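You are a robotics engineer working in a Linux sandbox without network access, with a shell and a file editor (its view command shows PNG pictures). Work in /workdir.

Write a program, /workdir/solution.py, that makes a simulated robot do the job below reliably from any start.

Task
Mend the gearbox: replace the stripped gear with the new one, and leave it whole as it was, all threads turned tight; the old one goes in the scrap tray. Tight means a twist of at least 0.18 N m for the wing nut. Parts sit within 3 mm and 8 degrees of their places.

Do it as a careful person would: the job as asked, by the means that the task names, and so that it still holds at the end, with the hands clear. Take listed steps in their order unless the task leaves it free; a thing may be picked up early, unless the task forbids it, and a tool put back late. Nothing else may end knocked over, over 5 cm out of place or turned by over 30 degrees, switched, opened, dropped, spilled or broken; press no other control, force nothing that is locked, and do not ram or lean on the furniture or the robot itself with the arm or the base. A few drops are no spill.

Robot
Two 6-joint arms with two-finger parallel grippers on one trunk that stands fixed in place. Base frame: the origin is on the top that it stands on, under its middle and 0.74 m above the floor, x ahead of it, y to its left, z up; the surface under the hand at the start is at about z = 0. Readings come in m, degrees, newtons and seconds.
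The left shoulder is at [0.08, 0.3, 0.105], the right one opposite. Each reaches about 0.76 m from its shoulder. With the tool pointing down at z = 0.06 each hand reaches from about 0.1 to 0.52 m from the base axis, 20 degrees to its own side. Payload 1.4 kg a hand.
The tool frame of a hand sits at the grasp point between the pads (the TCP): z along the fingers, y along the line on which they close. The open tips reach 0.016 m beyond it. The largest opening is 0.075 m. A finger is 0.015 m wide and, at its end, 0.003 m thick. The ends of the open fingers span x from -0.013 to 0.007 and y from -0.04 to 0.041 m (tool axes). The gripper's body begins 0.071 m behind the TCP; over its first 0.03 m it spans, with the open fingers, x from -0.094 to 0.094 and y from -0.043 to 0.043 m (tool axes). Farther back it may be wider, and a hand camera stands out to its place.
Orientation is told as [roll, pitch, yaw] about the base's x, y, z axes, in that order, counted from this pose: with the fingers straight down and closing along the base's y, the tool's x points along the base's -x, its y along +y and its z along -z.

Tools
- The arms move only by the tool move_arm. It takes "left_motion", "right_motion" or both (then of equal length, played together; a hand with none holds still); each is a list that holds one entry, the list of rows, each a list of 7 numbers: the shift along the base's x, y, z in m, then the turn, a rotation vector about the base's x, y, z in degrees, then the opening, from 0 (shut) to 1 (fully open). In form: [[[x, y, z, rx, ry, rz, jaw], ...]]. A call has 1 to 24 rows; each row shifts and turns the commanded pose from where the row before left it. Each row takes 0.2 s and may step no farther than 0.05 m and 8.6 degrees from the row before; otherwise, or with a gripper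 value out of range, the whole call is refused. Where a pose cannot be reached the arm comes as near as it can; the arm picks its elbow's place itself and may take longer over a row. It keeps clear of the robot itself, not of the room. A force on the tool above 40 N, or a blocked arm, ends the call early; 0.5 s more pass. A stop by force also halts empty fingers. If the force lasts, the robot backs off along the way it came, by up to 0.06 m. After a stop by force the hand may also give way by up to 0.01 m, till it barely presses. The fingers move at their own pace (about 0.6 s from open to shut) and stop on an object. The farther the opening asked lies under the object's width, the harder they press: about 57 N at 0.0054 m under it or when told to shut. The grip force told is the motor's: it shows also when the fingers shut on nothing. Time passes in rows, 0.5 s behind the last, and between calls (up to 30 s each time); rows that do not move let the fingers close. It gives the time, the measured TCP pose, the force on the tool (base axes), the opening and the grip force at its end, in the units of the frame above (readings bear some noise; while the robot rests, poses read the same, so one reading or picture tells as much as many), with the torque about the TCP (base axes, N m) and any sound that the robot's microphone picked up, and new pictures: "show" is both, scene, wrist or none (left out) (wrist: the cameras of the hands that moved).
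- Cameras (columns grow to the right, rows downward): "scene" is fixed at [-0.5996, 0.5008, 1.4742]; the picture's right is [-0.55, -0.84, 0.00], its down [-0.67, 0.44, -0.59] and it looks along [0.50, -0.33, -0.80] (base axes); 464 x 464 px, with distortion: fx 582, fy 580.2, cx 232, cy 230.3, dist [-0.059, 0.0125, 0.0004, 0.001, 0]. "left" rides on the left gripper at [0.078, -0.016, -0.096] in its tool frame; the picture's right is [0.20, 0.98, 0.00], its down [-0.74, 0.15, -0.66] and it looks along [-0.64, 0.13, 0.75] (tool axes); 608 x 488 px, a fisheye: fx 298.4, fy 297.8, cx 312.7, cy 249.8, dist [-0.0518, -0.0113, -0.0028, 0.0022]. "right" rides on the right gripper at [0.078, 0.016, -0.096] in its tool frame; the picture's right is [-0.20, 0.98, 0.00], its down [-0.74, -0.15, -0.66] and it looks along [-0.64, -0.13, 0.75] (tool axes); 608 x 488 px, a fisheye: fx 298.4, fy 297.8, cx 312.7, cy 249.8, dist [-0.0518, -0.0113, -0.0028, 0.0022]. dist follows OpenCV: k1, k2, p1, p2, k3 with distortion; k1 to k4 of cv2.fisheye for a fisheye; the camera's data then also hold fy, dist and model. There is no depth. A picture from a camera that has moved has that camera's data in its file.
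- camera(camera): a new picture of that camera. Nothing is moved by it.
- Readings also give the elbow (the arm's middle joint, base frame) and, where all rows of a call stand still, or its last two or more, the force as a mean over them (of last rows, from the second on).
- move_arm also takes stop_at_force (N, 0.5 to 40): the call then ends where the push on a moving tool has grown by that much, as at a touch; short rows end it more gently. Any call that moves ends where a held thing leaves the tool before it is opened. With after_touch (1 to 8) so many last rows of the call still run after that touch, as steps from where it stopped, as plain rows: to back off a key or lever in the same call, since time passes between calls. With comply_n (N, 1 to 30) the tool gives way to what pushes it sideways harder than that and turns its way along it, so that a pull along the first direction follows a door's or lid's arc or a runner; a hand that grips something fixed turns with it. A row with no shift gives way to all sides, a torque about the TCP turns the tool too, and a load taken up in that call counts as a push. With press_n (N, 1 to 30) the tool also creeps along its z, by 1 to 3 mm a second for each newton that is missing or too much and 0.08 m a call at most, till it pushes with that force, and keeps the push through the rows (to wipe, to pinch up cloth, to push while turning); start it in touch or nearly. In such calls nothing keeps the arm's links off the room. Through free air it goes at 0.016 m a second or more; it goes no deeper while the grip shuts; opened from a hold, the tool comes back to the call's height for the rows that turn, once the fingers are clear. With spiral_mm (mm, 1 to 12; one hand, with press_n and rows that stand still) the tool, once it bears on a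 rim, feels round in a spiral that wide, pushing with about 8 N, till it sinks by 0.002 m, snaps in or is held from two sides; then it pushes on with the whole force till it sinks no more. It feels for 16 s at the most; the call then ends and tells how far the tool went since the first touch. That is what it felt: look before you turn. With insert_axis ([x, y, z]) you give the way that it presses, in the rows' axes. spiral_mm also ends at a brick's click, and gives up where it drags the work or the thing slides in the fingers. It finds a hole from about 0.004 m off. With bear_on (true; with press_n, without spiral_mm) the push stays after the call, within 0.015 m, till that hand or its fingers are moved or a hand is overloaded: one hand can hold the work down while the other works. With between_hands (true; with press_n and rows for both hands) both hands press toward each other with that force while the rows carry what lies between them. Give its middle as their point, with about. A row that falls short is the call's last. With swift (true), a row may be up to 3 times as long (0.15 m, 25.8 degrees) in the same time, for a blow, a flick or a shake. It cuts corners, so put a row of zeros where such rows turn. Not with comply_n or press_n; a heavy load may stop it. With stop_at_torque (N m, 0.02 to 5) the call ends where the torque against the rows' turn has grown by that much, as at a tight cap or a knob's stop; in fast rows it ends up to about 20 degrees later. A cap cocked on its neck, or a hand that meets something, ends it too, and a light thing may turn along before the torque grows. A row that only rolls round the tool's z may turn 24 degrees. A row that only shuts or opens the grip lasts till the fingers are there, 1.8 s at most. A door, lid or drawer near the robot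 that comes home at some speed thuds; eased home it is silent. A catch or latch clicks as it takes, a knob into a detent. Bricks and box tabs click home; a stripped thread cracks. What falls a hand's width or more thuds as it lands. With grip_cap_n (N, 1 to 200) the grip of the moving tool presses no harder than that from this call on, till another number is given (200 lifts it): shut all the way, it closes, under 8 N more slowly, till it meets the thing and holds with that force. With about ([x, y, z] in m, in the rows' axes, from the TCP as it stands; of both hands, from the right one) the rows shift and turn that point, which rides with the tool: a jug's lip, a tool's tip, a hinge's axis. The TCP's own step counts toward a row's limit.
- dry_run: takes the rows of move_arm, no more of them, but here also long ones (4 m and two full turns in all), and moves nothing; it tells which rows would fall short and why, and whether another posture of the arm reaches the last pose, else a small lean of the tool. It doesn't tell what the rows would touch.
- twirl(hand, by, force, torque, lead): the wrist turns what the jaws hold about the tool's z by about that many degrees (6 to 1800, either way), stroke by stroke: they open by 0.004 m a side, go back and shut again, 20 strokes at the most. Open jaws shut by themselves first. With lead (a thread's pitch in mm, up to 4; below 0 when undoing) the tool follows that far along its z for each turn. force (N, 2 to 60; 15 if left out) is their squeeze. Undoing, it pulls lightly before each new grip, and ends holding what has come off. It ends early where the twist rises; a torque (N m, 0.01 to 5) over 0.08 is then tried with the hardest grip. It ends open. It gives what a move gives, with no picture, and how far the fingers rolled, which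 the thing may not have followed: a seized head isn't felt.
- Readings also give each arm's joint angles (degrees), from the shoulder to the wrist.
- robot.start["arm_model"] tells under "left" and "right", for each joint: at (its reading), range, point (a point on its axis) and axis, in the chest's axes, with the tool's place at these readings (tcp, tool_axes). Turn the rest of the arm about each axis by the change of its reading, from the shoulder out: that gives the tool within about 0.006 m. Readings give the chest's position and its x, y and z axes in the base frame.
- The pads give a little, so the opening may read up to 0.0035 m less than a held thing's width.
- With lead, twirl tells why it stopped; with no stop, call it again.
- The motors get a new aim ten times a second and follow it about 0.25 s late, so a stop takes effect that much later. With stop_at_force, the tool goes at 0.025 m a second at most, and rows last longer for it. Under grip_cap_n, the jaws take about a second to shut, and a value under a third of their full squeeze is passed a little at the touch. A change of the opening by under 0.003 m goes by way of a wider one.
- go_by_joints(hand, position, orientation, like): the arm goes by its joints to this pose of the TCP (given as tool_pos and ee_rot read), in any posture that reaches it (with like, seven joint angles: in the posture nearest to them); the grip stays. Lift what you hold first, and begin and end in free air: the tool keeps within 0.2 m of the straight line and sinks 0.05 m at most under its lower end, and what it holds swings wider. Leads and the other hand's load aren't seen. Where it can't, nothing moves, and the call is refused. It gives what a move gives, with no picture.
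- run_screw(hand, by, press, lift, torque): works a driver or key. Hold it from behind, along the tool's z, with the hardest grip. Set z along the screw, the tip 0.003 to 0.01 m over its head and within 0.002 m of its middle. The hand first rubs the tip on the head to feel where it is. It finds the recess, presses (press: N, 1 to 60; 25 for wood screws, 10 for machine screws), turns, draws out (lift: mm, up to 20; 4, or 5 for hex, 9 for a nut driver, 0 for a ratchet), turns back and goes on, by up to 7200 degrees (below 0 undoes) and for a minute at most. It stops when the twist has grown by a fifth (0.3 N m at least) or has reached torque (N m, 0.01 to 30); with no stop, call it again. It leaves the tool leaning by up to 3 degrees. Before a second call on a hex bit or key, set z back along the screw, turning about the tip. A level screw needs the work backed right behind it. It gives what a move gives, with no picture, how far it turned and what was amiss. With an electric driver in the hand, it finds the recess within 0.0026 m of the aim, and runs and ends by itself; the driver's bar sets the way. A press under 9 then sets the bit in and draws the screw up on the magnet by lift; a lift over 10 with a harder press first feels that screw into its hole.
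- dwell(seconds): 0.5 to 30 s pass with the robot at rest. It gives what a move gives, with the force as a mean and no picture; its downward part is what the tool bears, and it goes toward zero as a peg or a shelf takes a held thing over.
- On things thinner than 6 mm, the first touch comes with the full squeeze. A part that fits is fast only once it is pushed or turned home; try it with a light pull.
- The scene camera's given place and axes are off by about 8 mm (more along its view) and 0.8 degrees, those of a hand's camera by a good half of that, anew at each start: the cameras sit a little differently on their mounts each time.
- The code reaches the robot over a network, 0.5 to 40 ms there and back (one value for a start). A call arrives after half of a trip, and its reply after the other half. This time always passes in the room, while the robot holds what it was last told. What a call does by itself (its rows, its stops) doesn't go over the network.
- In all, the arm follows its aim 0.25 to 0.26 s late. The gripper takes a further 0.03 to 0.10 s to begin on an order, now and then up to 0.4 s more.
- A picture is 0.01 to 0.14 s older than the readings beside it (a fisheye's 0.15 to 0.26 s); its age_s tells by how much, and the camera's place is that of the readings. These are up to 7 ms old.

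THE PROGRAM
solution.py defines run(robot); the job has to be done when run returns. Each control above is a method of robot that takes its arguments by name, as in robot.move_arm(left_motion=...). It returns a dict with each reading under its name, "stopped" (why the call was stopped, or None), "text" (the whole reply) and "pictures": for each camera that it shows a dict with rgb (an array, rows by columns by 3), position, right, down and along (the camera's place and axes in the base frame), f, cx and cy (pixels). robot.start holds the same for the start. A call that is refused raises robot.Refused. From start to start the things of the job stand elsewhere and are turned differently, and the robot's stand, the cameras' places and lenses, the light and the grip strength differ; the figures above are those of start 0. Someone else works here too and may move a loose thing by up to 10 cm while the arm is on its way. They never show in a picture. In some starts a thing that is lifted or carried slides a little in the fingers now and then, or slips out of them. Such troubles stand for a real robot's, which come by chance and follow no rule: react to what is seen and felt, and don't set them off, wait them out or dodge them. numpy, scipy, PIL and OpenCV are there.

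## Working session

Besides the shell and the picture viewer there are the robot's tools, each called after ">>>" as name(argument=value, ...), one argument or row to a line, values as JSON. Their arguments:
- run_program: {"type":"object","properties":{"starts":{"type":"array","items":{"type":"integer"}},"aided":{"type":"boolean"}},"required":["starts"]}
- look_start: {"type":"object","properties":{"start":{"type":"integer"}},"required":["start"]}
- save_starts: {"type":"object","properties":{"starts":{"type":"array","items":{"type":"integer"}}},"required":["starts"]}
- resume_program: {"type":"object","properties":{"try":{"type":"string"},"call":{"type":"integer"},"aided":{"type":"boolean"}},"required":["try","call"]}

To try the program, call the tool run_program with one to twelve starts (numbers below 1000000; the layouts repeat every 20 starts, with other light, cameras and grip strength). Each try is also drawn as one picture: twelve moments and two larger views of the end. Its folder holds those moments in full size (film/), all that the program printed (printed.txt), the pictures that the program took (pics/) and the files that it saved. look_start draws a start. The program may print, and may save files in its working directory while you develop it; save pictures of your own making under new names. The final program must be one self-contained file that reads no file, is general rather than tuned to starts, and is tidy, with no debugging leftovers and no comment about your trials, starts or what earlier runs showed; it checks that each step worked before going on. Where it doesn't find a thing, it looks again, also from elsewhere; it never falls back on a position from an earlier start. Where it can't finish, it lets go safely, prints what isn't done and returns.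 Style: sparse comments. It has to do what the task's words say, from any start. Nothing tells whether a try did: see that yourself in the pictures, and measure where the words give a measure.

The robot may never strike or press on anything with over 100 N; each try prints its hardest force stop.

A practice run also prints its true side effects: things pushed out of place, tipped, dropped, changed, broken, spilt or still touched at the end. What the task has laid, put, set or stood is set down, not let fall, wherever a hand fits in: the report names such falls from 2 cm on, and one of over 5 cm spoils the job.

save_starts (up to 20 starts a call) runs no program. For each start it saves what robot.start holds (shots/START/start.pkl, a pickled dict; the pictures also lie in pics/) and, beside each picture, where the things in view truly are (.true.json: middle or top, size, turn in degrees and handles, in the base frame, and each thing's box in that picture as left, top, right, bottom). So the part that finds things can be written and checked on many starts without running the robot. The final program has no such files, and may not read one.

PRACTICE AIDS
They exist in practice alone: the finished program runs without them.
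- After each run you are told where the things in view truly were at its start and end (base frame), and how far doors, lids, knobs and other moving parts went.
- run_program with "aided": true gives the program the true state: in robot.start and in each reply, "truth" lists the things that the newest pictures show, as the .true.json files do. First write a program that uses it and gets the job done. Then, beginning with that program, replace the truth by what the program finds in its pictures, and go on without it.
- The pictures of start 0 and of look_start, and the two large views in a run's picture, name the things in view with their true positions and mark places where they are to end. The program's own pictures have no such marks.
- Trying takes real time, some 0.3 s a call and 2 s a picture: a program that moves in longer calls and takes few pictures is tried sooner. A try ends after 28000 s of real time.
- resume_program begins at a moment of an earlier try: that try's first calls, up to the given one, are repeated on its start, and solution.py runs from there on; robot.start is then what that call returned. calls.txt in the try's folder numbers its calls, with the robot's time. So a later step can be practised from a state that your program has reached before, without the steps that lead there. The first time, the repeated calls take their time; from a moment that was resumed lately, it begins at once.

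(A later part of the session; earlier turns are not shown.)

```bash
cd /workdir; ls; wc -l src/*.py; cat src/a_geo.py src/e_arm.py
```

```text
dev
exp
lay.py
pics
runs
shots
solution.py
src
start0
  153 src/a_geo.py
  209 src/b_see.py
  160 src/c_shapes.py
  129 src/d_find.py
  287 src/e_arm.py
  479 src/f_job.py
 1417 total
"""Mend the gearbox: strip it, scrap the old gear, fit the new one and build it up again.

World frame: origin on the table under the gearbox shaft, z up, the wing nuts along y, the motor toward -y.
Poses are 4x4 matrices; lengths are in metres and angles in radians unless a name says otherwise.
"""
import cv2
import numpy as np
from scipy.ndimage import gaussian_filter1d, uniform_filter1d
from scipy.spatial import ConvexHull
from scipy.spatial.transform import Rotation

DEG = np.pi / 180
UP = np.array([0., 0., 1.])
DOWN = np.diag([-1., 1., -1.])


# ---------------------------------------------------------------- geometry

def rot(v):
    return cv2.Rodrigues(np.asarray(v, float))[0]


def rotvec(R):
    return Rotation.from_matrix(R).as_rotvec()


def frame(R=None, p=None):
    T = np.eye(4)
    if R is not None:
        T[:3, :3] = R
    if p is not None:
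        T[:3, 3] = p
    return T


def place(x=0., y=0., z=0., yaw=0.):
    return frame(rot([0, 0, yaw]), [x, y, z])


def hand(p, yaw, tilt=0.):
    """A tool's pose with the fingers tilted from straight down toward yaw."""
    return frame(rot([0, 0, yaw]) @ rot([0, -tilt, 0]) @ DOWN, p)


def inv(T):
    return frame(T[:3, :3].T, -T[:3, :3].T @ T[:3, 3])


def apply(T, X):
    return np.asarray(X, float) @ T[:3, :3].T + T[:3, 3]


def exp(x):
    return frame(rot(x[3:]), x[:3])


def log(T):
    return np.r_[T[:3, 3], rotvec(T[:3, :3])]


def blend(A, B, t):
    R = rot(t * rotvec(B[:3, :3] @ A[:3, :3].T)) @ A[:3, :3]
    return frame(R, A[:3, 3] + t * (B[:3, 3] - A[:3, 3]))


def raised(T, dz):
    return place(z=dz) @ T


def yaw_of(T):
    return np.arctan2(T[1, 0] - T[0, 1], T[0, 0] + T[1, 1])


def heading(tool):
    return yaw_of(tool @ frame(DOWN))


def lean_of(T):
    return np.arccos(np.clip(T[2, 2], -1, 1))


def wrap(a, period=2 * np.pi):
    return (a + period / 2) % period - period / 2


def norm(v):
    return float(np.linalg.norm(v))


def skew(v):
    return np.array([[0, -v[2], v[1]], [v[2], 0, -v[0]], [-v[1], v[0], 0]])


def adjoint(T):
    """Maps a small motion given in frame T to the frame that T is given in."""
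    R = T[:3, :3]
    return np.block([[R, skew(T[:3, 3]) @ R], [np.zeros((3, 3)), R]])


def spread(shift, turn_deg):
    """Covariance of a pose."""
    return np.diag(np.r_[np.ones(3) * shift, np.ones(3) * turn_deg * DEG] ** 2)


def grid(*axes):
    return np.stack(np.meshgrid(*axes, indexing='ij'), -1).reshape(-1, len(axes))


def span(half, step):
    return np.arange(-round(half / step), round(half / step) + 1) * step


class Chain:
    """The kinematics of an arm as its motors read it."""
    JOINTS = [0, 1, 3, 4, 5, 6]

    def __init__(self, start, side):
        m = start['arm_model'][side]
        chest = np.array(start['chest position'])
        self.q0 = np.radians(m['at'])[self.JOINTS]
        self.limits = np.radians(m['range'])[self.JOINTS]
        self.points = np.array(m['point'])[self.JOINTS] + chest
        self.axes = np.array(m['axis'])[self.JOINTS]
        self.axes /= np.linalg.norm(self.axes, axis=1)[:, None]
        self.tool = frame(Rotation.from_matrix(np.transpose(m['tool_axes'])).as_matrix(), m['tcp'] + chest)

    def walk(self, q):
        R, t, axes, points = np.eye(3), np.zeros(3), [], []
        for axis, point, turn in zip(self.axes, self.points, q - self.q0):
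            axes.append(R @ axis)
            points.append(R @ point + t)
            R = rot(axes[-1] * turn) @ R
            t = points[-1] - R @ point
        T = frame(R, t) @ self.tool
        return T, np.vstack([np.cross(axes, T[:3, 3] - points).T, np.transpose(axes)])

    def pose(self, q):
        return self.walk(q)[0]

    def solve(self, T, q):
        for _ in range(25):
            S, J = self.walk(q)
            e = np.r_[T[:3, 3] - S[:3, 3], cv2.Rodrigues(T[:3, :3] @ S[:3, :3].T)[0].ravel()]
            if np.abs(e).max() < 2e-5:
                return q
            d = np.linalg.solve(J.T @ J + 1e-6 * np.eye(6), J.T @ e)
            q = q + d * min(1, .4 / np.abs(d).max())
        return None

    def room(self, q):
        return min((q - self.limits[:, 0]).min(), (self.limits[:, 1] - q).min())


# ---------------------------------------------------------------- the arms

class Trouble(Exception):
    pass


class Arm:
    """Moves a hand in the world frame, learning from its camera how far the readings are off.

    The filter's state: the base's pose, each joint's offset, gain and flex, the camera's mount,
    and a local error that fades as the arm moves on.
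    """
    FLEX = np.array([-.36, -.07, -.06, -.13, -.15, -.41])
    FRICTION = np.array([.3, .78, .98, .62, .55, .5]) * DEG
    STIFFNESS = np.array([80., 80, 80, 5, 5, 5])
    SCATTER = np.array([.15, .15, .15, .2, .2, .25]) * DEG
    SLOWNESS = np.array([0, 0, 0, .45, .45, .45])
    LOCAL = spread(.0005, .14)

    def __init__(self, robot, side, gearbox):
        self.robot, self.side, self.chain = robot, side, Chain(robot.start, side)
        self.world = inv(gearbox)
        self.base = apply(self.world, self.chain.points[0] * [1, 1, 0])
        self.mount, self.outward = mount(side), 1 if side == 'left' else -1
        self.x = np.zeros(36)
        self.P = np.diag(np.r_[.02, .02, .005, np.array([.6, 1.2, 2.5, 1, 1, 1, 3.5, 1.5, 1.5]) * DEG,
                               [.006] * 3, [.012] * 3, np.abs(self.FLEX) * .4, [.0015] * 3, [.25 * DEG] * 3, [0] * 6] ** 2)
        self.P[30:, 30:] = self.LOCAL
        self.drag = np.c_[np.zeros(6), self.FRICTION]
        self.drag_cov = np.array([np.diag([.6 * DEG, .2 * f]) ** 2 for f in self.FRICTION])
        self.jaw, self.aim, self.load = 1., None, 0.
        self.held, self.hold = None, None
        self.read(robot.start)
        self.q_start, self.q_seen = self.q, self.q
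        self.roll = np.sign(self.chain.axes[5, 2])

    def read(self, reply):
        s = self.side
        self.reply, self.width = reply, reply[s + '_width']
        R = Rotation.from_euler('xyz', reply[s + '_ee_rot'], degrees=True).as_matrix() @ DOWN
        self.reading = frame(R, reply[s + '_tool_pos'])
        q = np.radians(reply[s + '_joint angles'])[Chain.JOINTS]
        fine = self.chain.solve(self.reading, q)
        self.q = q if fine is None else fine
        if self.aim is None:
            self.aim, self.q_aim = self.reading, self.q
        self.lag = np.clip(self.q_aim - self.q, -4 * DEG, 4 * DEG)

    @property
    def flex(self):
        return self.FLEX + self.x[18:24]

    def fade(self, q):
        return np.exp(-np.abs(q - self.q_seen).max() / (25 * DEG))

    def camera_at(self, q, lag, x):
        true_q = q + x[6:12] + x[12:18] * (q - self.q_start) + (self.FLEX + x[18:24]) * lag
        return exp(x[:6]) @ self.world @ self.chain.pose(true_q) @ exp(x[30:] * self.fade(q)) @ self.mount @ exp(x[24:30])

    def tool_at(self, q, lag):
        return self.camera_at(q, lag, self.x) @ inv(self.mount)

    @property
    def tool(self):
        return self.tool_at(self.q, self.lag)

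    def joints_for(self, T, q, lag=0.):
        for _ in range(3):
            q = self.chain.solve(self.chain.pose(q) @ inv(self.tool_at(q, lag)) @ T, q)
            if q is None:
                return None
        return q

    def room(self, T):
        """How far the joints stay from their limits at this pose; below zero where it is out of reach."""
        bearing = self.bearing(T[:3, 3])
        q = self.joints_for(T, self.q_start + [bearing - yaw_of(self.world), 0, 0, 0, 0, wrap(heading(T) - bearing) * self.roll])
        return -1. if q is None else self.chain.room(q) - 2.5 * DEG

    def bearing(self, p):
        return np.arctan2(p[1] - self.base[1], p[0] - self.base[0])

    def polar(self, r, bearing, z):
        return self.base + [r * np.cos(bearing), r * np.sin(bearing), z]

    def facing(self, p, tilt=0., spin=0.):
        """The pose at p with the fingers tilted away from the arm's base."""
        return hand(p, self.bearing(p) + spin, tilt)

    def leaning(self, T):
        """The pose with the fingers leaned outward as far as it takes to be within reach."""
        a = self.bearing(T[:3, 3])
        for lean in np.arange(0, 46, 2) * DEG:
            S = frame(rot([lean * np.sin(a), -lean * np.cos(a), 0]) @ T[:3, :3], T[:3, 3])
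            if self.room(S) > 0:
                return S
        raise Trouble(f'the {self.side} hand cannot reach {np.round(T[:3, 3], 3)}')

    # seeing

    def snap(self):
        view = View(self.robot.camera(camera=self.side)['pictures'][self.side])
        for body in Fingers(self.width).bodies():
            view.block(apply(inv(self.mount), body))
        view.T = self.camera_at(self.q, self.lag, self.x)
        dev_view(self, view)  # dev
        return view

    def measure_mount(self, picture):
        nominal = mount(self.side)
        cov = adjoint(nominal) @ spread([.004, .004, .007], .5) @ adjoint(nominal).T
        fits = [Fit(View(picture), Fingers(self.width), inv(nominal), cov, sigmas=(8, 4, 2, 1.2, 1.2),
                    start=frame(p=[0, 0, dz]) @ inv(nominal)) for dz in (0, -.008, .008)]
        best = max(fits, key=lambda f: f.score)
        self.mount = inv(best.C)
        return best.score

    def locate(self, view, shape, others=(), search=False):
        """Corrects the view's pose, and the arm's model, by the gearbox in the picture."""
        fade = self.fade(self.q)
        self.x[30:] *= fade
        self.P[30:] *= fade
        self.P[:, 30:] *= fade
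        self.P[30:, 30:] += self.LOCAL * (1.02 - fade ** 2)
        self.q_seen = self.q
        C0 = inv(self.camera_at(self.q, self.lag, self.x))
        H = np.transpose([log(inv(C0) @ inv(self.camera_at(self.q, self.lag, self.x + d))) for d in np.eye(36) * 1e-4]) / 1e-4
        cov = H @ self.P @ H.T
        if search:
            turns = np.tile(np.eye(4), (31 * 31 * 5, 1, 1))
            turns[:, :3, :3] = Rotation.from_rotvec(grid(span(15, 1), span(15, 1), span(5, 2.5)), degrees=True).as_matrix()
            C, _ = match_gearbox(view, yellowness(view), turns @ C0)
            fits = [Fit(view, shape, C0, cov, others, (10, 7, 4, 2, 1.5, 1.2), frame(p=[0, 0, dz]) @ C) for dz in (0, -.012, .012)]
        else:
            fits = [Fit(view, shape, C0, cov, others, s) for s in ((3, 2, 1.2), (8, 5, 3, 2, 1.2))]
        fit = max(fits, key=lambda f: f.score)
        dev_fit('box', view, fit, inv(C0) @ fit.C)  # dev
        if fit.score < .4 or fit.count < 40:
            return False
        info = fit.info @ np.linalg.inv(np.eye(6) + spread(.0001, .04) @ fit.info)
        seen = log(inv(C0) @ fit.C)
        gain = self.P @ H.T @ np.linalg.inv(cov)
        self.x += gain @ seen
        self.P -= gain @ (cov - np.linalg.inv(np.linalg.inv(cov) + info)) @ gain.T
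        self.P = (self.P + self.P.T) / 2
        for _ in range(2):
            self.x += gain @ (seen - log(inv(C0) @ inv(self.camera_at(self.q, self.lag, self.x))))
        view.T = inv(fit.C)
        return True

    # moving

    def send(self, aims, hold=0, opening=None, **options):
        """Runs through these joint aims, one row each, after setting the fingers. False if stopped short."""
        rows, last = [], self.aim
        if opening is not None:
            self.jaw = float(np.clip(opening / .075, 0, 1))
            rows.append([0.] * 6 + [self.jaw])
        for q in aims:
            q = np.clip(q, *(self.chain.limits + [.2 * DEG, -.2 * DEG]).T)
            T = self.chain.pose(q)
            shift, turn = T[:3, 3] - last[:3, 3], np.degrees(rotvec(T[:3, :3] @ last[:3, :3].T))
            n = int(max(norm(shift) / .049, norm(turn) / 8.5) / (3 if options.get('swift') else 1)) + 1
            rows += [[*(shift / n).tolist(), *(turn / n).tolist(), self.jaw]] * n
            last, self.q_aim = T, q
        self.aim = last
        rows += [[0.] * 6 + [self.jaw]] * hold
        for i in range(0, len(rows), 24):
            reply = self.robot.move_arm(**{self.side + '_motion': [rows[i:i + 24]]}, **options)
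            short = bool(reply['stopped']) or any('out of reach' in key for key in reply)
            if short:
                self.aim = None
            self.read(reply)
            if short:
                dev_note('SHORT', brief(reply, self.side))  # dev
                return False
        return True

    def lead(self, q, way=0., press=0.):
        """How far each joint's aim has to be from q to bear the load, press down and move that way."""
        lever = self.chain.walk(q + self.x[6:12])[1][2]
        return self.drag[:, 0] + way * self.drag[:, 1] + lever * (self.load - press) / self.STIFFNESS

    def learn(self, way, missing, distance, speed):
        """Updates each joint's bias and friction by what a free move has fallen short."""
        self.drag_cov[:, 0, 0] += (.05 * DEG) ** 2 + min(.01 * distance, .3 * DEG) ** 2
        for j in np.flatnonzero(way):
            h, P = np.array([1, way[j]]), self.drag_cov[j]
            s = h @ P @ h + self.SCATTER[j] ** 2 + (.1 * speed[j]) ** 2
            gain = P @ h / s
            self.drag[j] += gain * np.clip(missing[j], -2.5 * s ** .5, 2.5 * s ** .5)
            P -= np.outer(gain, gain) * s

    def move(self, *poses, step=.03, hold=1, free=True, press=0., **options):
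        """Moves straight from pose to pose. free: nothing touches, so what is missing at the end is friction."""
        last, path = self.tool, [self.q]
        for T in poses:
            d = log(inv(last) @ T)
            n = int(max(norm(d[:3]) / step, norm(d[3:]) / (step * 220 * DEG))) + 1
            for t in np.arange(1, n + 1) / n:
                path.append(self.joints_for(blend(last, T, t), path[-1]))
                if path[-1] is None or self.chain.room(path[-1]) < .3 * DEG:
                    raise Trouble(f'the {self.side} hand cannot reach {np.round(T[:3, 3], 3)}')
            last = T
        path = np.array(path)
        path[0] += self.flex * self.lag
        turns = np.array([path[min(i + 2, len(path) - 1)] - path[max(0, min(i, len(path) - 4))] for i in range(len(path) - 1)])
        ways = np.sign(turns) * (np.abs(turns) > .1 * DEG)
        leads = np.array([self.lead(q, way, press) for q, way in zip(path[1:], ways)])
        goals = path[1:] - self.flex * leads
        ahead = np.vstack([(path[2:] - path[:-2]) / 2 * self.SLOWNESS, np.zeros(6)])
        done = self.send(goals + leads + ahead, hold, **options)
        dev_note('move', len(goals), np.degrees(goals[-1] - self.q).round(2), (self.error(poses[-1]) * [1e3, 1e3, 1e3, 57.3, 57.3, 57.3]).round(1), self.reply[self.side + '_force'], self.reply.get('heard', ''))  # dev
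        if done and free:
            self.learn(ways[-1], goals[-1] - self.q, norm(path[-1, :4] - path[0, :4]), path[-1] - path[-2])
        return done

    def travel(self, T, floor, **options):
        """Swings round the arm's base to a pose, keeping the TCP above floor(p) on the way."""
        start = self.tool
        ends = np.array([[norm((S[:3, 3] - self.base)[:2]), self.bearing(S[:3, 3]), S[2, 3]] for S in (start, T)])
        spins = [wrap(heading(S) - a) for S, a in zip((start, T), ends[:, 1])]
        untwisted = [S @ frame(S[:3, :3].T @ rot([0, 0, -a - s]) @ S[:3, :3]) for S, a, s in zip((start, T), ends[:, 1], spins)]
        count = int(max(norm((T - start)[:2, 3]) / .028, abs(spins[1] - spins[0]) / (15 * DEG))) + 2
        poses = []
        for t in np.linspace(0, 1, count):
            r, a, z = ends[0] + t * (ends[1] - ends[0])
            p = self.polar(r, a, z)
            p[2] = max(z, floor(p))
            R = rot([0, 0, a + spins[0] + t * (spins[1] - spins[0])]) @ blend(*untwisted, t)[:3, :3]
            poses.append(self.leaning(frame(R, p)))
        rising = [self.leaning(blend(start, poses[0], t)) for t in (.33, .67)] if poses[0][2, 3] > start[2, 3] + .02 else []
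        sinking = [self.leaning(blend(poses[-1], T, t)) for t in (.33, .67)] if poses[-1][2, 3] > T[2, 3] + .02 else []
        return self.move(*rising, *poses, *sinking, T, step=.04, **options)

    def error(self, T):
        here = self.tool
        return np.r_[T[:3, 3] - here[:3, 3], rotvec(T[:3, :3] @ here[:3, :3].T)]

    def settle(self, T, within=.0007, tries=6):
        """Closes in on a pose. Each joint that moves stops a little at random, so as few as possible do."""
        weight = np.array([1, 1, .4, .025, .025, .04])
        for _ in range(tries):
            e = self.error(T) * weight
            dev_note('settle', (self.error(T) * [1e3, 1e3, 1e3, 57.3, 57.3, 57.3]).round(1))  # dev
            if norm(e) < within:
                return True
            J = self.world_jacobian() * weight[:, None]
            e -= J @ (self.flex * (self.lead(self.q) - self.lag))
            options = []
            for use in grid(*[(0, 1)] * 6)[1:]:
                d = np.linalg.lstsq(J * use, e, rcond=1e-6)[0] * use
                options.append((norm(J @ d - e) ** 2 + norm(J * use * self.SCATTER) ** 2, d))
            d = min(options, key=lambda option: option[0])[1]
            way = np.sign(d)
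            goal = self.q + d - self.flex * way * self.drag[:, 1]
            self.send([goal + self.lead(goal, way)], 1)
            self.learn(way, goal - self.q, 0, d)
        return norm(self.error(T) * weight) < 2 * within

    def world_jacobian(self):
        R = self.world[:3, :3]
        J = self.chain.walk(self.q + self.x[6:12])[1]
        return np.vstack([R @ J[:3], R @ J[3:]])

    def dip(self, T, above, below, within=.0006):
        """Goes down through T from above it to below it, by the shoulder alone for a true aim."""
        q = self.joints_for(T, self.q)
        if q is None:
            raise Trouble(f'the {self.side} hand cannot reach {np.round(T[:3, 3], 3)}')
        rise = np.eye(6)[1] / self.chain.walk(q)[1][2, 1]
        self.settle(self.tool_at(q + rise * above, 0.), within)
        start, way = self.q + self.flex * (self.lag - self.lead(self.q)), -np.sign(rise)
        depth = self.tool[2, 3] - T[2, 3] + below
        goals = [start - rise * d for d in np.linspace(0, depth, int(depth / .003) + 2)[1:]]
        done = self.send([q + self.lead(q, way) for q in goals], 1)
        dev_note('dip', (self.error(T) * [1e3, 1e3, 1e3, 57.3, 57.3, 57.3]).round(1), self.reply[self.side + '_force'], self.reply.get('heard', ''))  # dev
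        return done

    def rest(self, hold=0, **options):
        """Takes the strain off the joints."""
        return self.send([self.q + self.lead(self.q)], hold, **options)

    def grip(self, opening, **options):
        return self.send([], opening=opening, **options)
```

```bash
cd /workdir; cat src/f_job.py
```

```text
# ---------------------------------------------------------------- the job

TIGHT = .3


class Lost(Trouble):
    pass


def centred(hold):
    """A part's pose in the tool's frame as the flat pads make it: with its axis midway between them."""
    return frame(rot([-hold[1, 2], 0, 0]) @ hold[:3, :3], hold[:3, 3] * [1, 0, 1])


class Job:
    def __init__(self, robot):
        self.robot, self.arms, self.views, self.tray = robot, {}, [], None
        self.cap, self.cover = Cap('cap', place(z=.092)), Cover('cover', place(z=.056))
        self.nuts = [Nut(f'{name} wing nut', place(*at, .0637)) for name, at in zip(('first', 'second'), STUDS)]
        self.bearing = Bearing('bearing', place(z=.069))
        self.old, self.new = Gear('stripped gear', place(z=.033)), Gear('new gear', place(z=.033))
        self.mounted, self.loose = [self.old, self.bearing, self.cover, *self.nuts, self.cap], []

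    # looking

    def gearbox(self, but=None):
        parts = [part for part in self.mounted if part is not but]
        return Gearbox([part for part in parts if self.cover not in parts or not isinstance(part, (Gear, Bearing))])

    def look(self, arm, search=False):
        """Takes a picture; measures from it what the hand holds and where the hand is."""
        view, others = arm.snap(), []
        if arm.held:
            if not isinstance(arm.held, Nut):
                self.measure_hold(arm, view)
            others = [Placed(arm.held, inv(arm.mount) @ arm.hold)]
        view.located = arm.locate(view, self.gearbox(), others, search)
        return view

    def measure_hold(self, arm, view):
        part, to_part = arm.held, adjoint(inv(arm.hold) @ frame(p=PAD))
        cov = to_part @ spread([.002, .0004, .002], [1, 4, 3]) @ to_part.T
        if not part.period:
            cov[5], cov[:, 5], cov[5, 5] = 0, 0, 1e-8
        C0 = inv(arm.mount) @ centred(arm.hold)
        others = [Placed(Shaft(), inv(view.T))]
        fit = max((Fit(view, part, C0, cov, others, s) for s in ((2, 1.2, 1.2), (8, 5, 3, 2, 1.2))), key=lambda f: f.score)
        dev_fit('held', view, fit, inv(C0) @ fit.C)  # dev
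        if fit.score > .35:
            arm.hold = arm.mount @ fit.C
        return fit.score > .35

    def calibrate(self, arm):
        arm.measure_mount(self.robot.start['pictures'][arm.side])
        distance, toward = norm(arm.base), arm.bearing([0, 0])
        arm.move(arm.facing(arm.base + (arm.tool[:3, 3] - arm.base) * [.8, .8, 0] + .17 * UP, 12 * DEG))
        found = 0
        for short, turn, z, tilt, spin in [(.09, 0, .19, 15, 0), (.08, 10, .17, 10, -30), (.08, -10, .17, 10, 30), (.02, 0, .17, 22, 0)] * 2:
            p = arm.polar(min(distance - short, .38), toward + turn * DEG, z)
            arm.move(arm.leaning(arm.facing(p, tilt * DEG, spin * DEG)), hold=2)
            found += self.look(arm, search=not found).located
            if found == 4:
                return
        raise Trouble(f'the {arm.side} camera does not make out the gearbox')

    def survey(self, arm):
        for bearing in (0, 35, 70):
            self.go(arm, arm.facing(arm.polar(.28, arm.outward * bearing * DEG + yaw_of(arm.world), .15), 8 * DEG))
            self.views.append(self.look(arm))

    def search(self, arm, part, near):
        """Looks over the arm's side of the table, first where the part is most likely to be."""
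        spots = [(r, arm.outward * a * DEG + yaw_of(arm.world)) for r, a in grid((.19, .29), np.arange(-50, 101, 30))]
        for r, a in sorted(spots, key=lambda spot: norm(arm.polar(*spot, 0)[:2] - near)):
            self.go(arm, arm.leaning(arm.facing(arm.polar(r, a, .15))))
            if self.seek(self.look(arm), part, arm.polar(r + .02, a, 0)[:2], .12):
                return True
        return False

    def seek(self, view, part, near, reach):
        """Updates a loose part's pose if the view shows it."""
        fit = find_part(view, part, near, reach, [Placed(self.gearbox(), inv(view.T))])
        dev_fit(part.name, view, fit, view.T @ fit.C)  # dev
        if fit.score < .45 or fit.count < 50:
            return False
        T = view.T @ fit.C
        turn = wrap(yaw_of(T) - yaw_of(part.pose), part.period) if part.period else 0
        part.pose = place(*T[:3, 3], yaw_of(part.pose) + turn)
        return True

    # getting about

    def go(self, arm, T, **options):
        """Travels to a pose, clear of the gearbox and of what lies on the table."""
        for other in self.arms.values():
            if other is not arm and norm(other.tool[:2, 3] - T[:2, 3]) < .3:
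                self.withdraw(other)
        hang = arm.tool[2, 3] - (arm.tool @ arm.hold)[2, 3] if arm.held else .016
        margin = .095 + (arm.held.radius if arm.held else .03)

        def floor(p):
            away = min(norm(p[:2]), norm(p[:2] - [.07, -.14]) + .04) - margin
            return hang + np.clip(.134 - away, .05, .134)

        arm.travel(T, floor, **options)
        self.check_hold(arm)

    def withdraw(self, arm):
        self.go(arm, arm.facing(arm.polar(.26, arm.outward * 25 * DEG + yaw_of(arm.world), .15), 8 * DEG))

    def check_hold(self, arm):
        if arm.held and arm.width < arm.held.width - .004:
            raise Lost(f'the {arm.held.name} has slipped out of the fingers')

    def nearest(self, p):
        return min(self.arms.values(), key=lambda arm: norm(arm.base[:2] - p[:2]))

    def obstacles(self, but=None):
        """Upright cylinders (x, y, radius, height) that the hands keep out of."""
        out = [(*arm.base[:2], .06, .16) for arm in self.arms.values()] + [(*self.pole, .07, 1.)]
        out += [(0, 0, .062, .088), (0, 0, .015, .125), *[(*at, .02, .085) for at in STUDS], (.07, .03, .025, .06)]
        out += [(.07, y, .04, .085) for y in (-.09, -.125, -.16)]
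        out += [(*part.pose[:2, 3], part.radius, part.pose[2, 3] + part.height) for part in self.loose if part is not but]
        return np.array(out + ([] if self.tray is None else [(*self.tray, .105, .03)]))

    def clearance(self, T, part):
        half = part.opening / 2
        X = apply(T, np.vstack([corners((-.006, .007), (-half - .003, half + .003), [.016]),
                                corners((-.05, .007), (-half - .02, half + .02), [-.04]),
                                corners((-.05, 0, .05), (-.05, .05), [-.071]), corners([.1], (-.035, 0, .035), (-.071, -.11))]))
        x, y, r, h = self.obstacles(part).T[:, :, None]
        return np.maximum(np.hypot(X[:, 0] - x, X[:, 1] - y) - r, X[:, 2] - h).min()

    def stance(self, arm, part):
        """The heading and the least tilt with which the arm can carry a part up and down the shaft."""
        if isinstance(part, Nut):
            return 90 * DEG, 0.
        yaw = 0. if part is self.cover else arm.bearing([0, 0])
        for tilt in np.arange(0, 36) * DEG:
            if arm.room(place(z=SHAFT_TOP + .014) @ part.grasp(yaw, tilt)) > (.5 + .4 * part.weight) * DEG:
                return yaw, tilt
        raise Trouble(f'the {arm.side} hand cannot reach the shaft')

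    # taking and leaving

    def close_on(self, arm, part, T):
        arm.settle(T, .001, 3)
        arm.rest(opening=0)
        if abs(arm.width - part.width) > .003:
            arm.grip(part.opening)
            return False
        self.take(arm, part)
        return True

    def take(self, arm, part):
        arm.held, arm.hold = part, centred(inv(arm.tool) @ part.pose)
        for group in (self.mounted, self.loose):
            if part in group:
                group.remove(part)

    def let_go(self, arm, rise):
        part, arm.load = arm.held, 0.
        arm.rest()
        part.pose, arm.held = arm.tool @ arm.hold, None
        arm.grip(part.opening)
        arm.move(arm.leaning(raised(arm.tool, rise)), step=.012, free=False)

    def take_off(self, arm, part):
        """Draws a part up off the shaft."""
        T = part.seat @ part.grasp(*self.stance(arm, part))
        self.go(arm, arm.leaning(raised(T, max(.035, .137 - part.seat[2, 3] - part.tip))), opening=part.opening)
        self.look(arm)
        for _ in range(3):
            arm.move(T, step=.012)
            self.look(arm)
            if self.close_on(arm, part, T):
                break
            arm.move(raised(T, .03), step=.012)
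        else:
            raise Trouble(f'the fingers do not get hold of the {part.name}')
        self.look(arm)
        arm.load = part.weight
        for extra in (0, .005, .012):
            arm.move(arm.leaning(raised(T, SHAFT_TOP + .013 + extra - part.seat[2, 3])), step=.008, free=False)
            self.check_hold(arm)
            self.look(arm)
            if (arm.tool @ arm.hold)[2, 3] > SHAFT_TOP + .006:
                return
        raise Trouble(f'the {part.name} does not come off the shaft')

    def free_spot(self, arm, part):
        """Places on the table where the part can wait, the best first."""
        spots = []
        for r, bearing in grid(np.arange(.22, .35, .02), np.arange(-40, 100, 5)):
            p = arm.polar(r, arm.outward * bearing * DEG + yaw_of(arm.world), 0)[:2]
            (x0, x1), (y0, y1) = PLATE
            x, y, radius, _ = self.obstacles().T
            gap = min((np.hypot(x - p[0], y - p[1]) - radius).min(), max(x0 - p[0], p[0] - x1, y0 - p[1], p[1] - y1) + .015)
            gap -= max(part.radius, .03)
            if gap > .025 and p[0] + part.radius < .11 and abs(apply(inv(arm.world), [*p, 0])[1]) + part.radius < .62:
                spots.append((norm(p) - 2 * min(gap, .06) + abs(r - .29), p))
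        return [p for _, p in sorted(spots, key=lambda spot: spot[0])]

    def is_clear(self, spot, radius):
        for view in self.views[::-1]:
            edges = clutter(view, spot, radius) if norm(view.T[:2, 3] - spot) < .35 else None
            if edges is not None:
                return edges < .45
        return False

    def upright(self, arm, p, facing):
        """The tool's pose that has the held part stand upright at p, with the hand at about that heading."""
        T = place(*p) @ inv(arm.hold)
        return place(*p, wrap(facing - heading(T))) @ inv(arm.hold)

    def set_down(self, arm, p):
        part = arm.held
        self.go(arm, arm.leaning(raised(self.upright(arm, p, arm.bearing(p)), .025)))
        self.look(arm)
        arm.move(raised(self.upright(arm, p, arm.bearing(p)), -.005), step=.005, free=False)
        if (arm.tool @ arm.hold)[2, 3] > p[2] + .012:
            return False
        self.let_go(arm, .05)
        self.loose.append(part)
        self.seek(self.look(arm), part, p, .015)
        return True

    def park(self, arm):
        part = arm.held
        for spot in self.free_spot(arm, part):
            if self.is_clear(spot, part.radius + .015) and self.set_down(arm, np.r_[spot, 0]):
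                return
        raise Trouble(f'there is no room for the {part.name}')

    def spot_tray(self, view, near, reach):
        middle, score = find_tray(view, near, reach)
        dev_note('tray', middle, round(score, 2))  # dev
        if score > .2:
            self.tray = middle
        return score > .2

    def scrap(self, arm):
        for _ in range(4):
            was = self.tray
            self.go(arm, arm.leaning(self.upright(arm, [*was, .08], arm.bearing(was))))
            view = self.look(arm)
            for solid in arm.held.solids:
                rims = np.vstack([circle(solid.r0, z, step=.02)[0] for z in (solid.z0, solid.z1)])
                view.block(apply(inv(arm.mount) @ arm.hold, rims))
            if self.spot_tray(view, was, .12) and norm(self.tray - was) < .02 and self.set_down(arm, np.r_[self.tray, .004]):
                return
        raise Trouble('the stripped gear does not go into the tray')

    def best_grasp(self, arm, part, yaw, tilt):
        period = part.period or 15 * DEG
        options = []
        for turn in np.arange(0, 2 * np.pi - 1e-6, period):
            T = part.pose @ part.grasp(yaw + turn, tilt)
            spin = abs(wrap(heading(T) - arm.bearing(T[:3, 3])))
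            if spin < 110 * DEG and arm.room(raised(T, .005)) > 0:
                options.append((min(self.clearance(T, part), .02) - .005 * spin, T))
        return max(options, key=lambda option: option[0])[1] if options else None

    def fetch(self, arm, part):
        """Picks a loose part up, held the way it has to be for the gearbox."""
        yaw, tilt = self.stance(arm, part)
        for _ in range(6):
            T = self.best_grasp(arm, part, yaw, tilt)
            if T is None:
                raise Trouble(f'the {part.name} is out of reach')
            grasp, was = inv(part.pose) @ T, part.pose
            self.go(arm, arm.leaning(raised(T, .05)), opening=part.opening)
            view = self.look(arm)
            if not (self.seek(view, part, was[:2, 3], .012) or self.seek(view, part, was[:2, 3], .12)):
                raise Trouble(f'the {part.name} is not to be seen')
            if norm((part.pose - was)[:2, 3]) > .015 or abs(wrap(yaw_of(part.pose) - yaw_of(was))) > 15 * DEG:
                continue
            arm.move(raised(part.pose @ grasp, .003), step=.01)
            if self.seek(self.look(arm), part, part.pose[:2, 3], .006) and self.close_on(arm, part, part.pose @ grasp):
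                self.look(arm)
                arm.load = part.weight
                arm.move(arm.leaning(raised(arm.tool, .035)), step=.01, free=False)
                return self.check_hold(arm)
            arm.move(arm.leaning(raised(arm.tool, .05)), step=.012)
        raise Trouble(f'the fingers do not get hold of the {part.name}')

    # putting together

    def over_seat(self, arm, facing, z):
        """The tool's pose that has the held part in line with its seat, its underside at height z."""
        part = arm.held
        turn = wrap(facing - heading(part.seat @ inv(arm.hold)))
        if part.period and not isinstance(part, Nut):
            turn -= wrap(turn, part.period)
        return place(*part.seat[:2, 3], z, turn) @ inv(arm.hold)

    def enter(self, arm, facing, top, depth):
        """Threads the held part's bore over the shaft or stud that ends at height top."""
        self.go(arm, arm.leaning(self.over_seat(arm, facing, top + .013)))
        self.look(arm)
        for dx, dy in [(0, 0), (0, 0), (1, 0), (-1, 0), (0, 1), (0, -1), (2, 0), (-2, 0)]:
            arm.move(arm.leaning(self.over_seat(arm, facing, top + .006)), step=.006)
            self.look(arm)
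            T = frame(p=rot([0, 0, facing]) @ [.0012 * dx, .0012 * dy, 0]) @ self.over_seat(arm, facing, top)
            arm.dip(T, .004, depth + .006)
            self.look(arm)
            self.check_hold(arm)
            dev_note('ENTER', arm.held.name, (log(arm.tool @ arm.hold) * [1e3, 1e3, 1e3, 57.3, 57.3, 57.3]).round(1))  # dev
            if (arm.tool @ arm.hold)[2, 3] < top - depth:
                return
        raise Trouble(f'the {arm.held.name} does not go on')

    def put_on(self, arm):
        part = arm.held
        facing = self.stance(arm, part)[0]
        self.enter(arm, facing, SHAFT_TOP, .004)
        z = part.seat[2, 3]
        if part.period:
            arm.move(self.over_seat(arm, facing, z + .028), step=.006, free=False)
            self.look(arm)
            arm.settle(self.over_seat(arm, facing, z + .028), .001, 2)
        for wiggle in (0, 2, 4, 8, 16, 32):
            T = self.over_seat(arm, facing, z)
            if wiggle:
                turns = [place(yaw=s * wiggle * DEG) @ raised(T, max(0, -arm.error(T)[2] - .004)) for s in (1, -1, 0)]
                arm.move(*turns, step=.006, free=False, press=3)
            arm.move(T, step=.005, free=False, press=6 + wiggle / 2, hold=2)
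            self.look(arm)
            self.check_hold(arm)
            dev_note('SEAT', part.name, (log(arm.tool @ arm.hold) * [1e3, 1e3, 1e3, 57.3, 57.3, 57.3]).round(1), tr(part.name))  # dev
            if (arm.tool @ arm.hold)[2, 3] < z + .0012:
                self.let_go(arm, .14 - z - part.tip)
                part.pose = part.seat
                self.mounted.append(part)
                return
        raise Trouble(f'the {part.name} does not go home')

    # wing nuts

    def swing(self, arm, nut, spin, z, rise=0., step=23, **options):
        """Turns the hand about the nut's stud till it heads spin away from the arm's line."""
        toward = arm.bearing(nut.seat[:3, 3])
        start = wrap(heading(arm.tool) - toward)
        count = int(abs(spin - start) / (step * DEG)) + 1
        grasp = inv(arm.hold) if arm.held else nut.grasp(0, 0)
        poses = [place(*nut.seat[:2, 3], z + rise * t, toward + start + (spin - start) * t - heading(grasp)) @ grasp
                 for t in np.arange(1, count + 1) / count]
        return arm.move(*poses, step=1, swift=step > 8.5, **options)

    def regrip(self, arm, nut, spin, z):
        """Opens the fingers and swings them round to where they can take the nut again."""
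        arm.rest()
        self.swing(arm, nut, spin, z, opening=.05)
        T = place(*nut.seat[:2, 3], z, arm.bearing(nut.seat[:3, 3]) + spin) @ nut.grasp(0, 0)
        if norm(arm.error(T)[:3]) > .003:
            arm.settle(T, .002, 2)

    def unscrew(self, arm, nut):
        toward, z = arm.bearing(nut.seat[:3, 3]), nut.seat[2, 3]
        self.go(arm, arm.leaning(raised(place(*nut.seat[:3, 3], toward) @ nut.grasp(0, 0), .04)), opening=.05)
        yaw = find_turn(self.look(arm), nut)
        spin = wrap(yaw + 90 * DEG - toward + 15 * DEG, np.pi) - 15 * DEG
        T = place(*nut.seat[:3, 3], toward + spin) @ nut.grasp(0, 0)
        arm.move(arm.leaning(raised(T, .03)))
        arm.move(T, step=.008)
        self.look(arm)
        arm.settle(T, .0012, 3)
        for stroke in range(24):
            arm.rest(opening=0)
            gripped, low = abs(arm.width - nut.width) < .003, arm.tool[2, 3]
            nut.pose = place(*nut.seat[:2, 3], z, heading(arm.tool) + 90 * DEG)
            hold = inv(arm.tool) @ nut.pose
            if gripped:
                self.swing(arm, nut, 90 * DEG, z, .008, hold=1 + (stroke > 8), free=False)
                dev_note('UNDO', stroke, arm.width, round((arm.tool[2, 3] - low) * 1000, 1), arm.reply[arm.side + '_force'], tr('wing nut'))  # dev
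                if arm.tool[2, 3] > low + .0045:
                    nut.pose = arm.tool @ hold
                    self.take(arm, nut)
                    arm.move(arm.leaning(raised(arm.tool, .025)), step=.008, free=False)
                    return self.check_hold(arm)
                z += .0005
                self.regrip(arm, nut, -90 * DEG, z)
            else:
                raise Trouble(f'the fingers do not get hold of the {nut.name}')
        raise Trouble(f'the {nut.name} does not come off')

    def start_thread(self, arm):
        nut = arm.held
        toward = arm.bearing(nut.seat[:3, 3])
        for shift in (0, 0, .002, -.002):
            self.go(arm, arm.leaning(self.over_seat(arm, toward, STUD_TOP + .015)))
            self.look(arm)
            arm.move(self.over_seat(arm, toward, STUD_TOP + .008), step=.006)
            self.look(arm)
            arm.dip(self.over_seat(arm, toward, STUD_TOP) @ frame(p=[shift, 0, 0]), .004, .005, .0008)
            self.swing(arm, nut, 100 * DEG, STUD_TOP - .002, step=16, press=3, free=False)
            self.swing(arm, nut, -90 * DEG, STUD_TOP - .002, step=8.3, press=3, free=False)
            low = arm.tool[2, 3]
            arm.move(raised(arm.tool, .007), step=.003, free=False)
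            self.check_hold(arm)
            dev_note('THREAD', round((arm.tool[2, 3] - low) * 1000, 1), arm.reply[arm.side + '_force'], tr('wing nut'))  # dev
            if arm.tool[2, 3] < low + .003:
                return
        raise Trouble(f'the {nut.name} does not catch the thread')

    def screw_on(self, arm):
        nut = arm.held
        self.start_thread(arm)
        arm.held, nut.pose = None, nut.seat
        self.mounted.append(nut)
        toward, z, spin, idle = arm.bearing(nut.seat[:3, 3]), STUD_TOP - .001, 90 * DEG, []
        for stroke in range(20):
            self.regrip(arm, nut, spin, z)
            arm.grip(0)
            if abs(arm.width - nut.width) > .003:
                raise Trouble(f'the fingers do not get hold of the {nut.name}')
            free = self.swing(arm, nut, -90 * DEG, z, -.0005, step=8, hold=0, free=False, stop_at_torque=.1)
            twist = arm.reply[arm.side + '_moment'][2]
            dev_note('RUN', stroke, free, twist, arm.width, round(heading(arm.tool) / DEG), tr('wing nut'))  # dev
            z = max(z - .0005, nut.seat[2, 3])
            if free and (len(idle) < 3 or twist < np.median(idle) + .08):
                idle.append(twist)
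                spin = 90 * DEG
                continue
            base = np.median(idle) if idle else .1
            while wrap(heading(arm.tool) - toward) > -112 * DEG:
                arm.send([arm.q_aim - np.eye(6)[5] * arm.roll * 3.5 * DEG], 1)
                twist = arm.reply[arm.side + '_moment'][2] - base
                dev_note('TIGHT', round(twist, 2), np.degrees(arm.q_aim - arm.q)[5].round(1), round(heading(arm.tool) / DEG), tr('wing nut'))  # dev
                if twist > TIGHT:
                    arm.rest()
                    arm.grip(.05)
                    arm.move(arm.leaning(raised(arm.tool, .04)), step=.01, free=False)
                    return
            spin = wrap(heading(arm.tool) - toward) + np.pi
        raise Trouble(f'the {nut.name} does not get tight')

    # the whole job

    def begin(self):
        picture = self.robot.start['pictures']['scene']
        for _ in range(3):
            base = find_gearbox(View(picture), self.gearbox())
            if base is not None:
                break
            picture = self.robot.camera(camera='scene')['pictures']['scene']
        else:
            raise Trouble('the gearbox is not to be seen')
        self.pole = inv(base)[:2, 3]
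        arms = [Arm(self.robot, side, base) for side in ('right', 'left')]
        for arm in arms:
            self.arms[arm.side] = arm
            self.calibrate(arm)
            self.survey(arm)
        ahead = [(view, view.T[:2, 3] + .12 * view.T[:2, 2] / norm(view.T[:2, 2])) for view in self.views[::-1]]
        if not any(self.spot_tray(view, near, .16) for view, near in ahead[::-1]):
            raise Trouble('the scrap tray is not to be seen')
        if not (any(self.seek(view, self.new, near, .15) for view, near in ahead[:3])
                or any(self.search(arm, self.new, arm.base[:2]) for arm in arms[::-1])):
            raise Trouble('the new gear is not to be seen')
        self.loose.append(self.new)

    def handle(self, part, leave):
        """Takes the part from where it is and hands it to leave."""
        arm = self.nearest(self.tray if part is self.old else part.pose[:2, 3] if part is self.new else part.seat[:2, 3])
        if part not in self.mounted:
            self.fetch(arm, part)
        elif isinstance(part, Nut):
            self.unscrew(arm, part)
        else:
            self.take_off(arm, part)
        leave(arm)

    def steps(self):
        for part in (self.cap, *self.nuts, self.cover, self.bearing):
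            yield f'take off the {part.name}', part, self.park
        yield 'scrap the stripped gear', self.old, self.scrap
        for part in (self.new, self.bearing, self.cover, *self.nuts, self.cap):
            yield f'fit the {part.name}', part, self.screw_on if isinstance(part, Nut) else self.put_on
```

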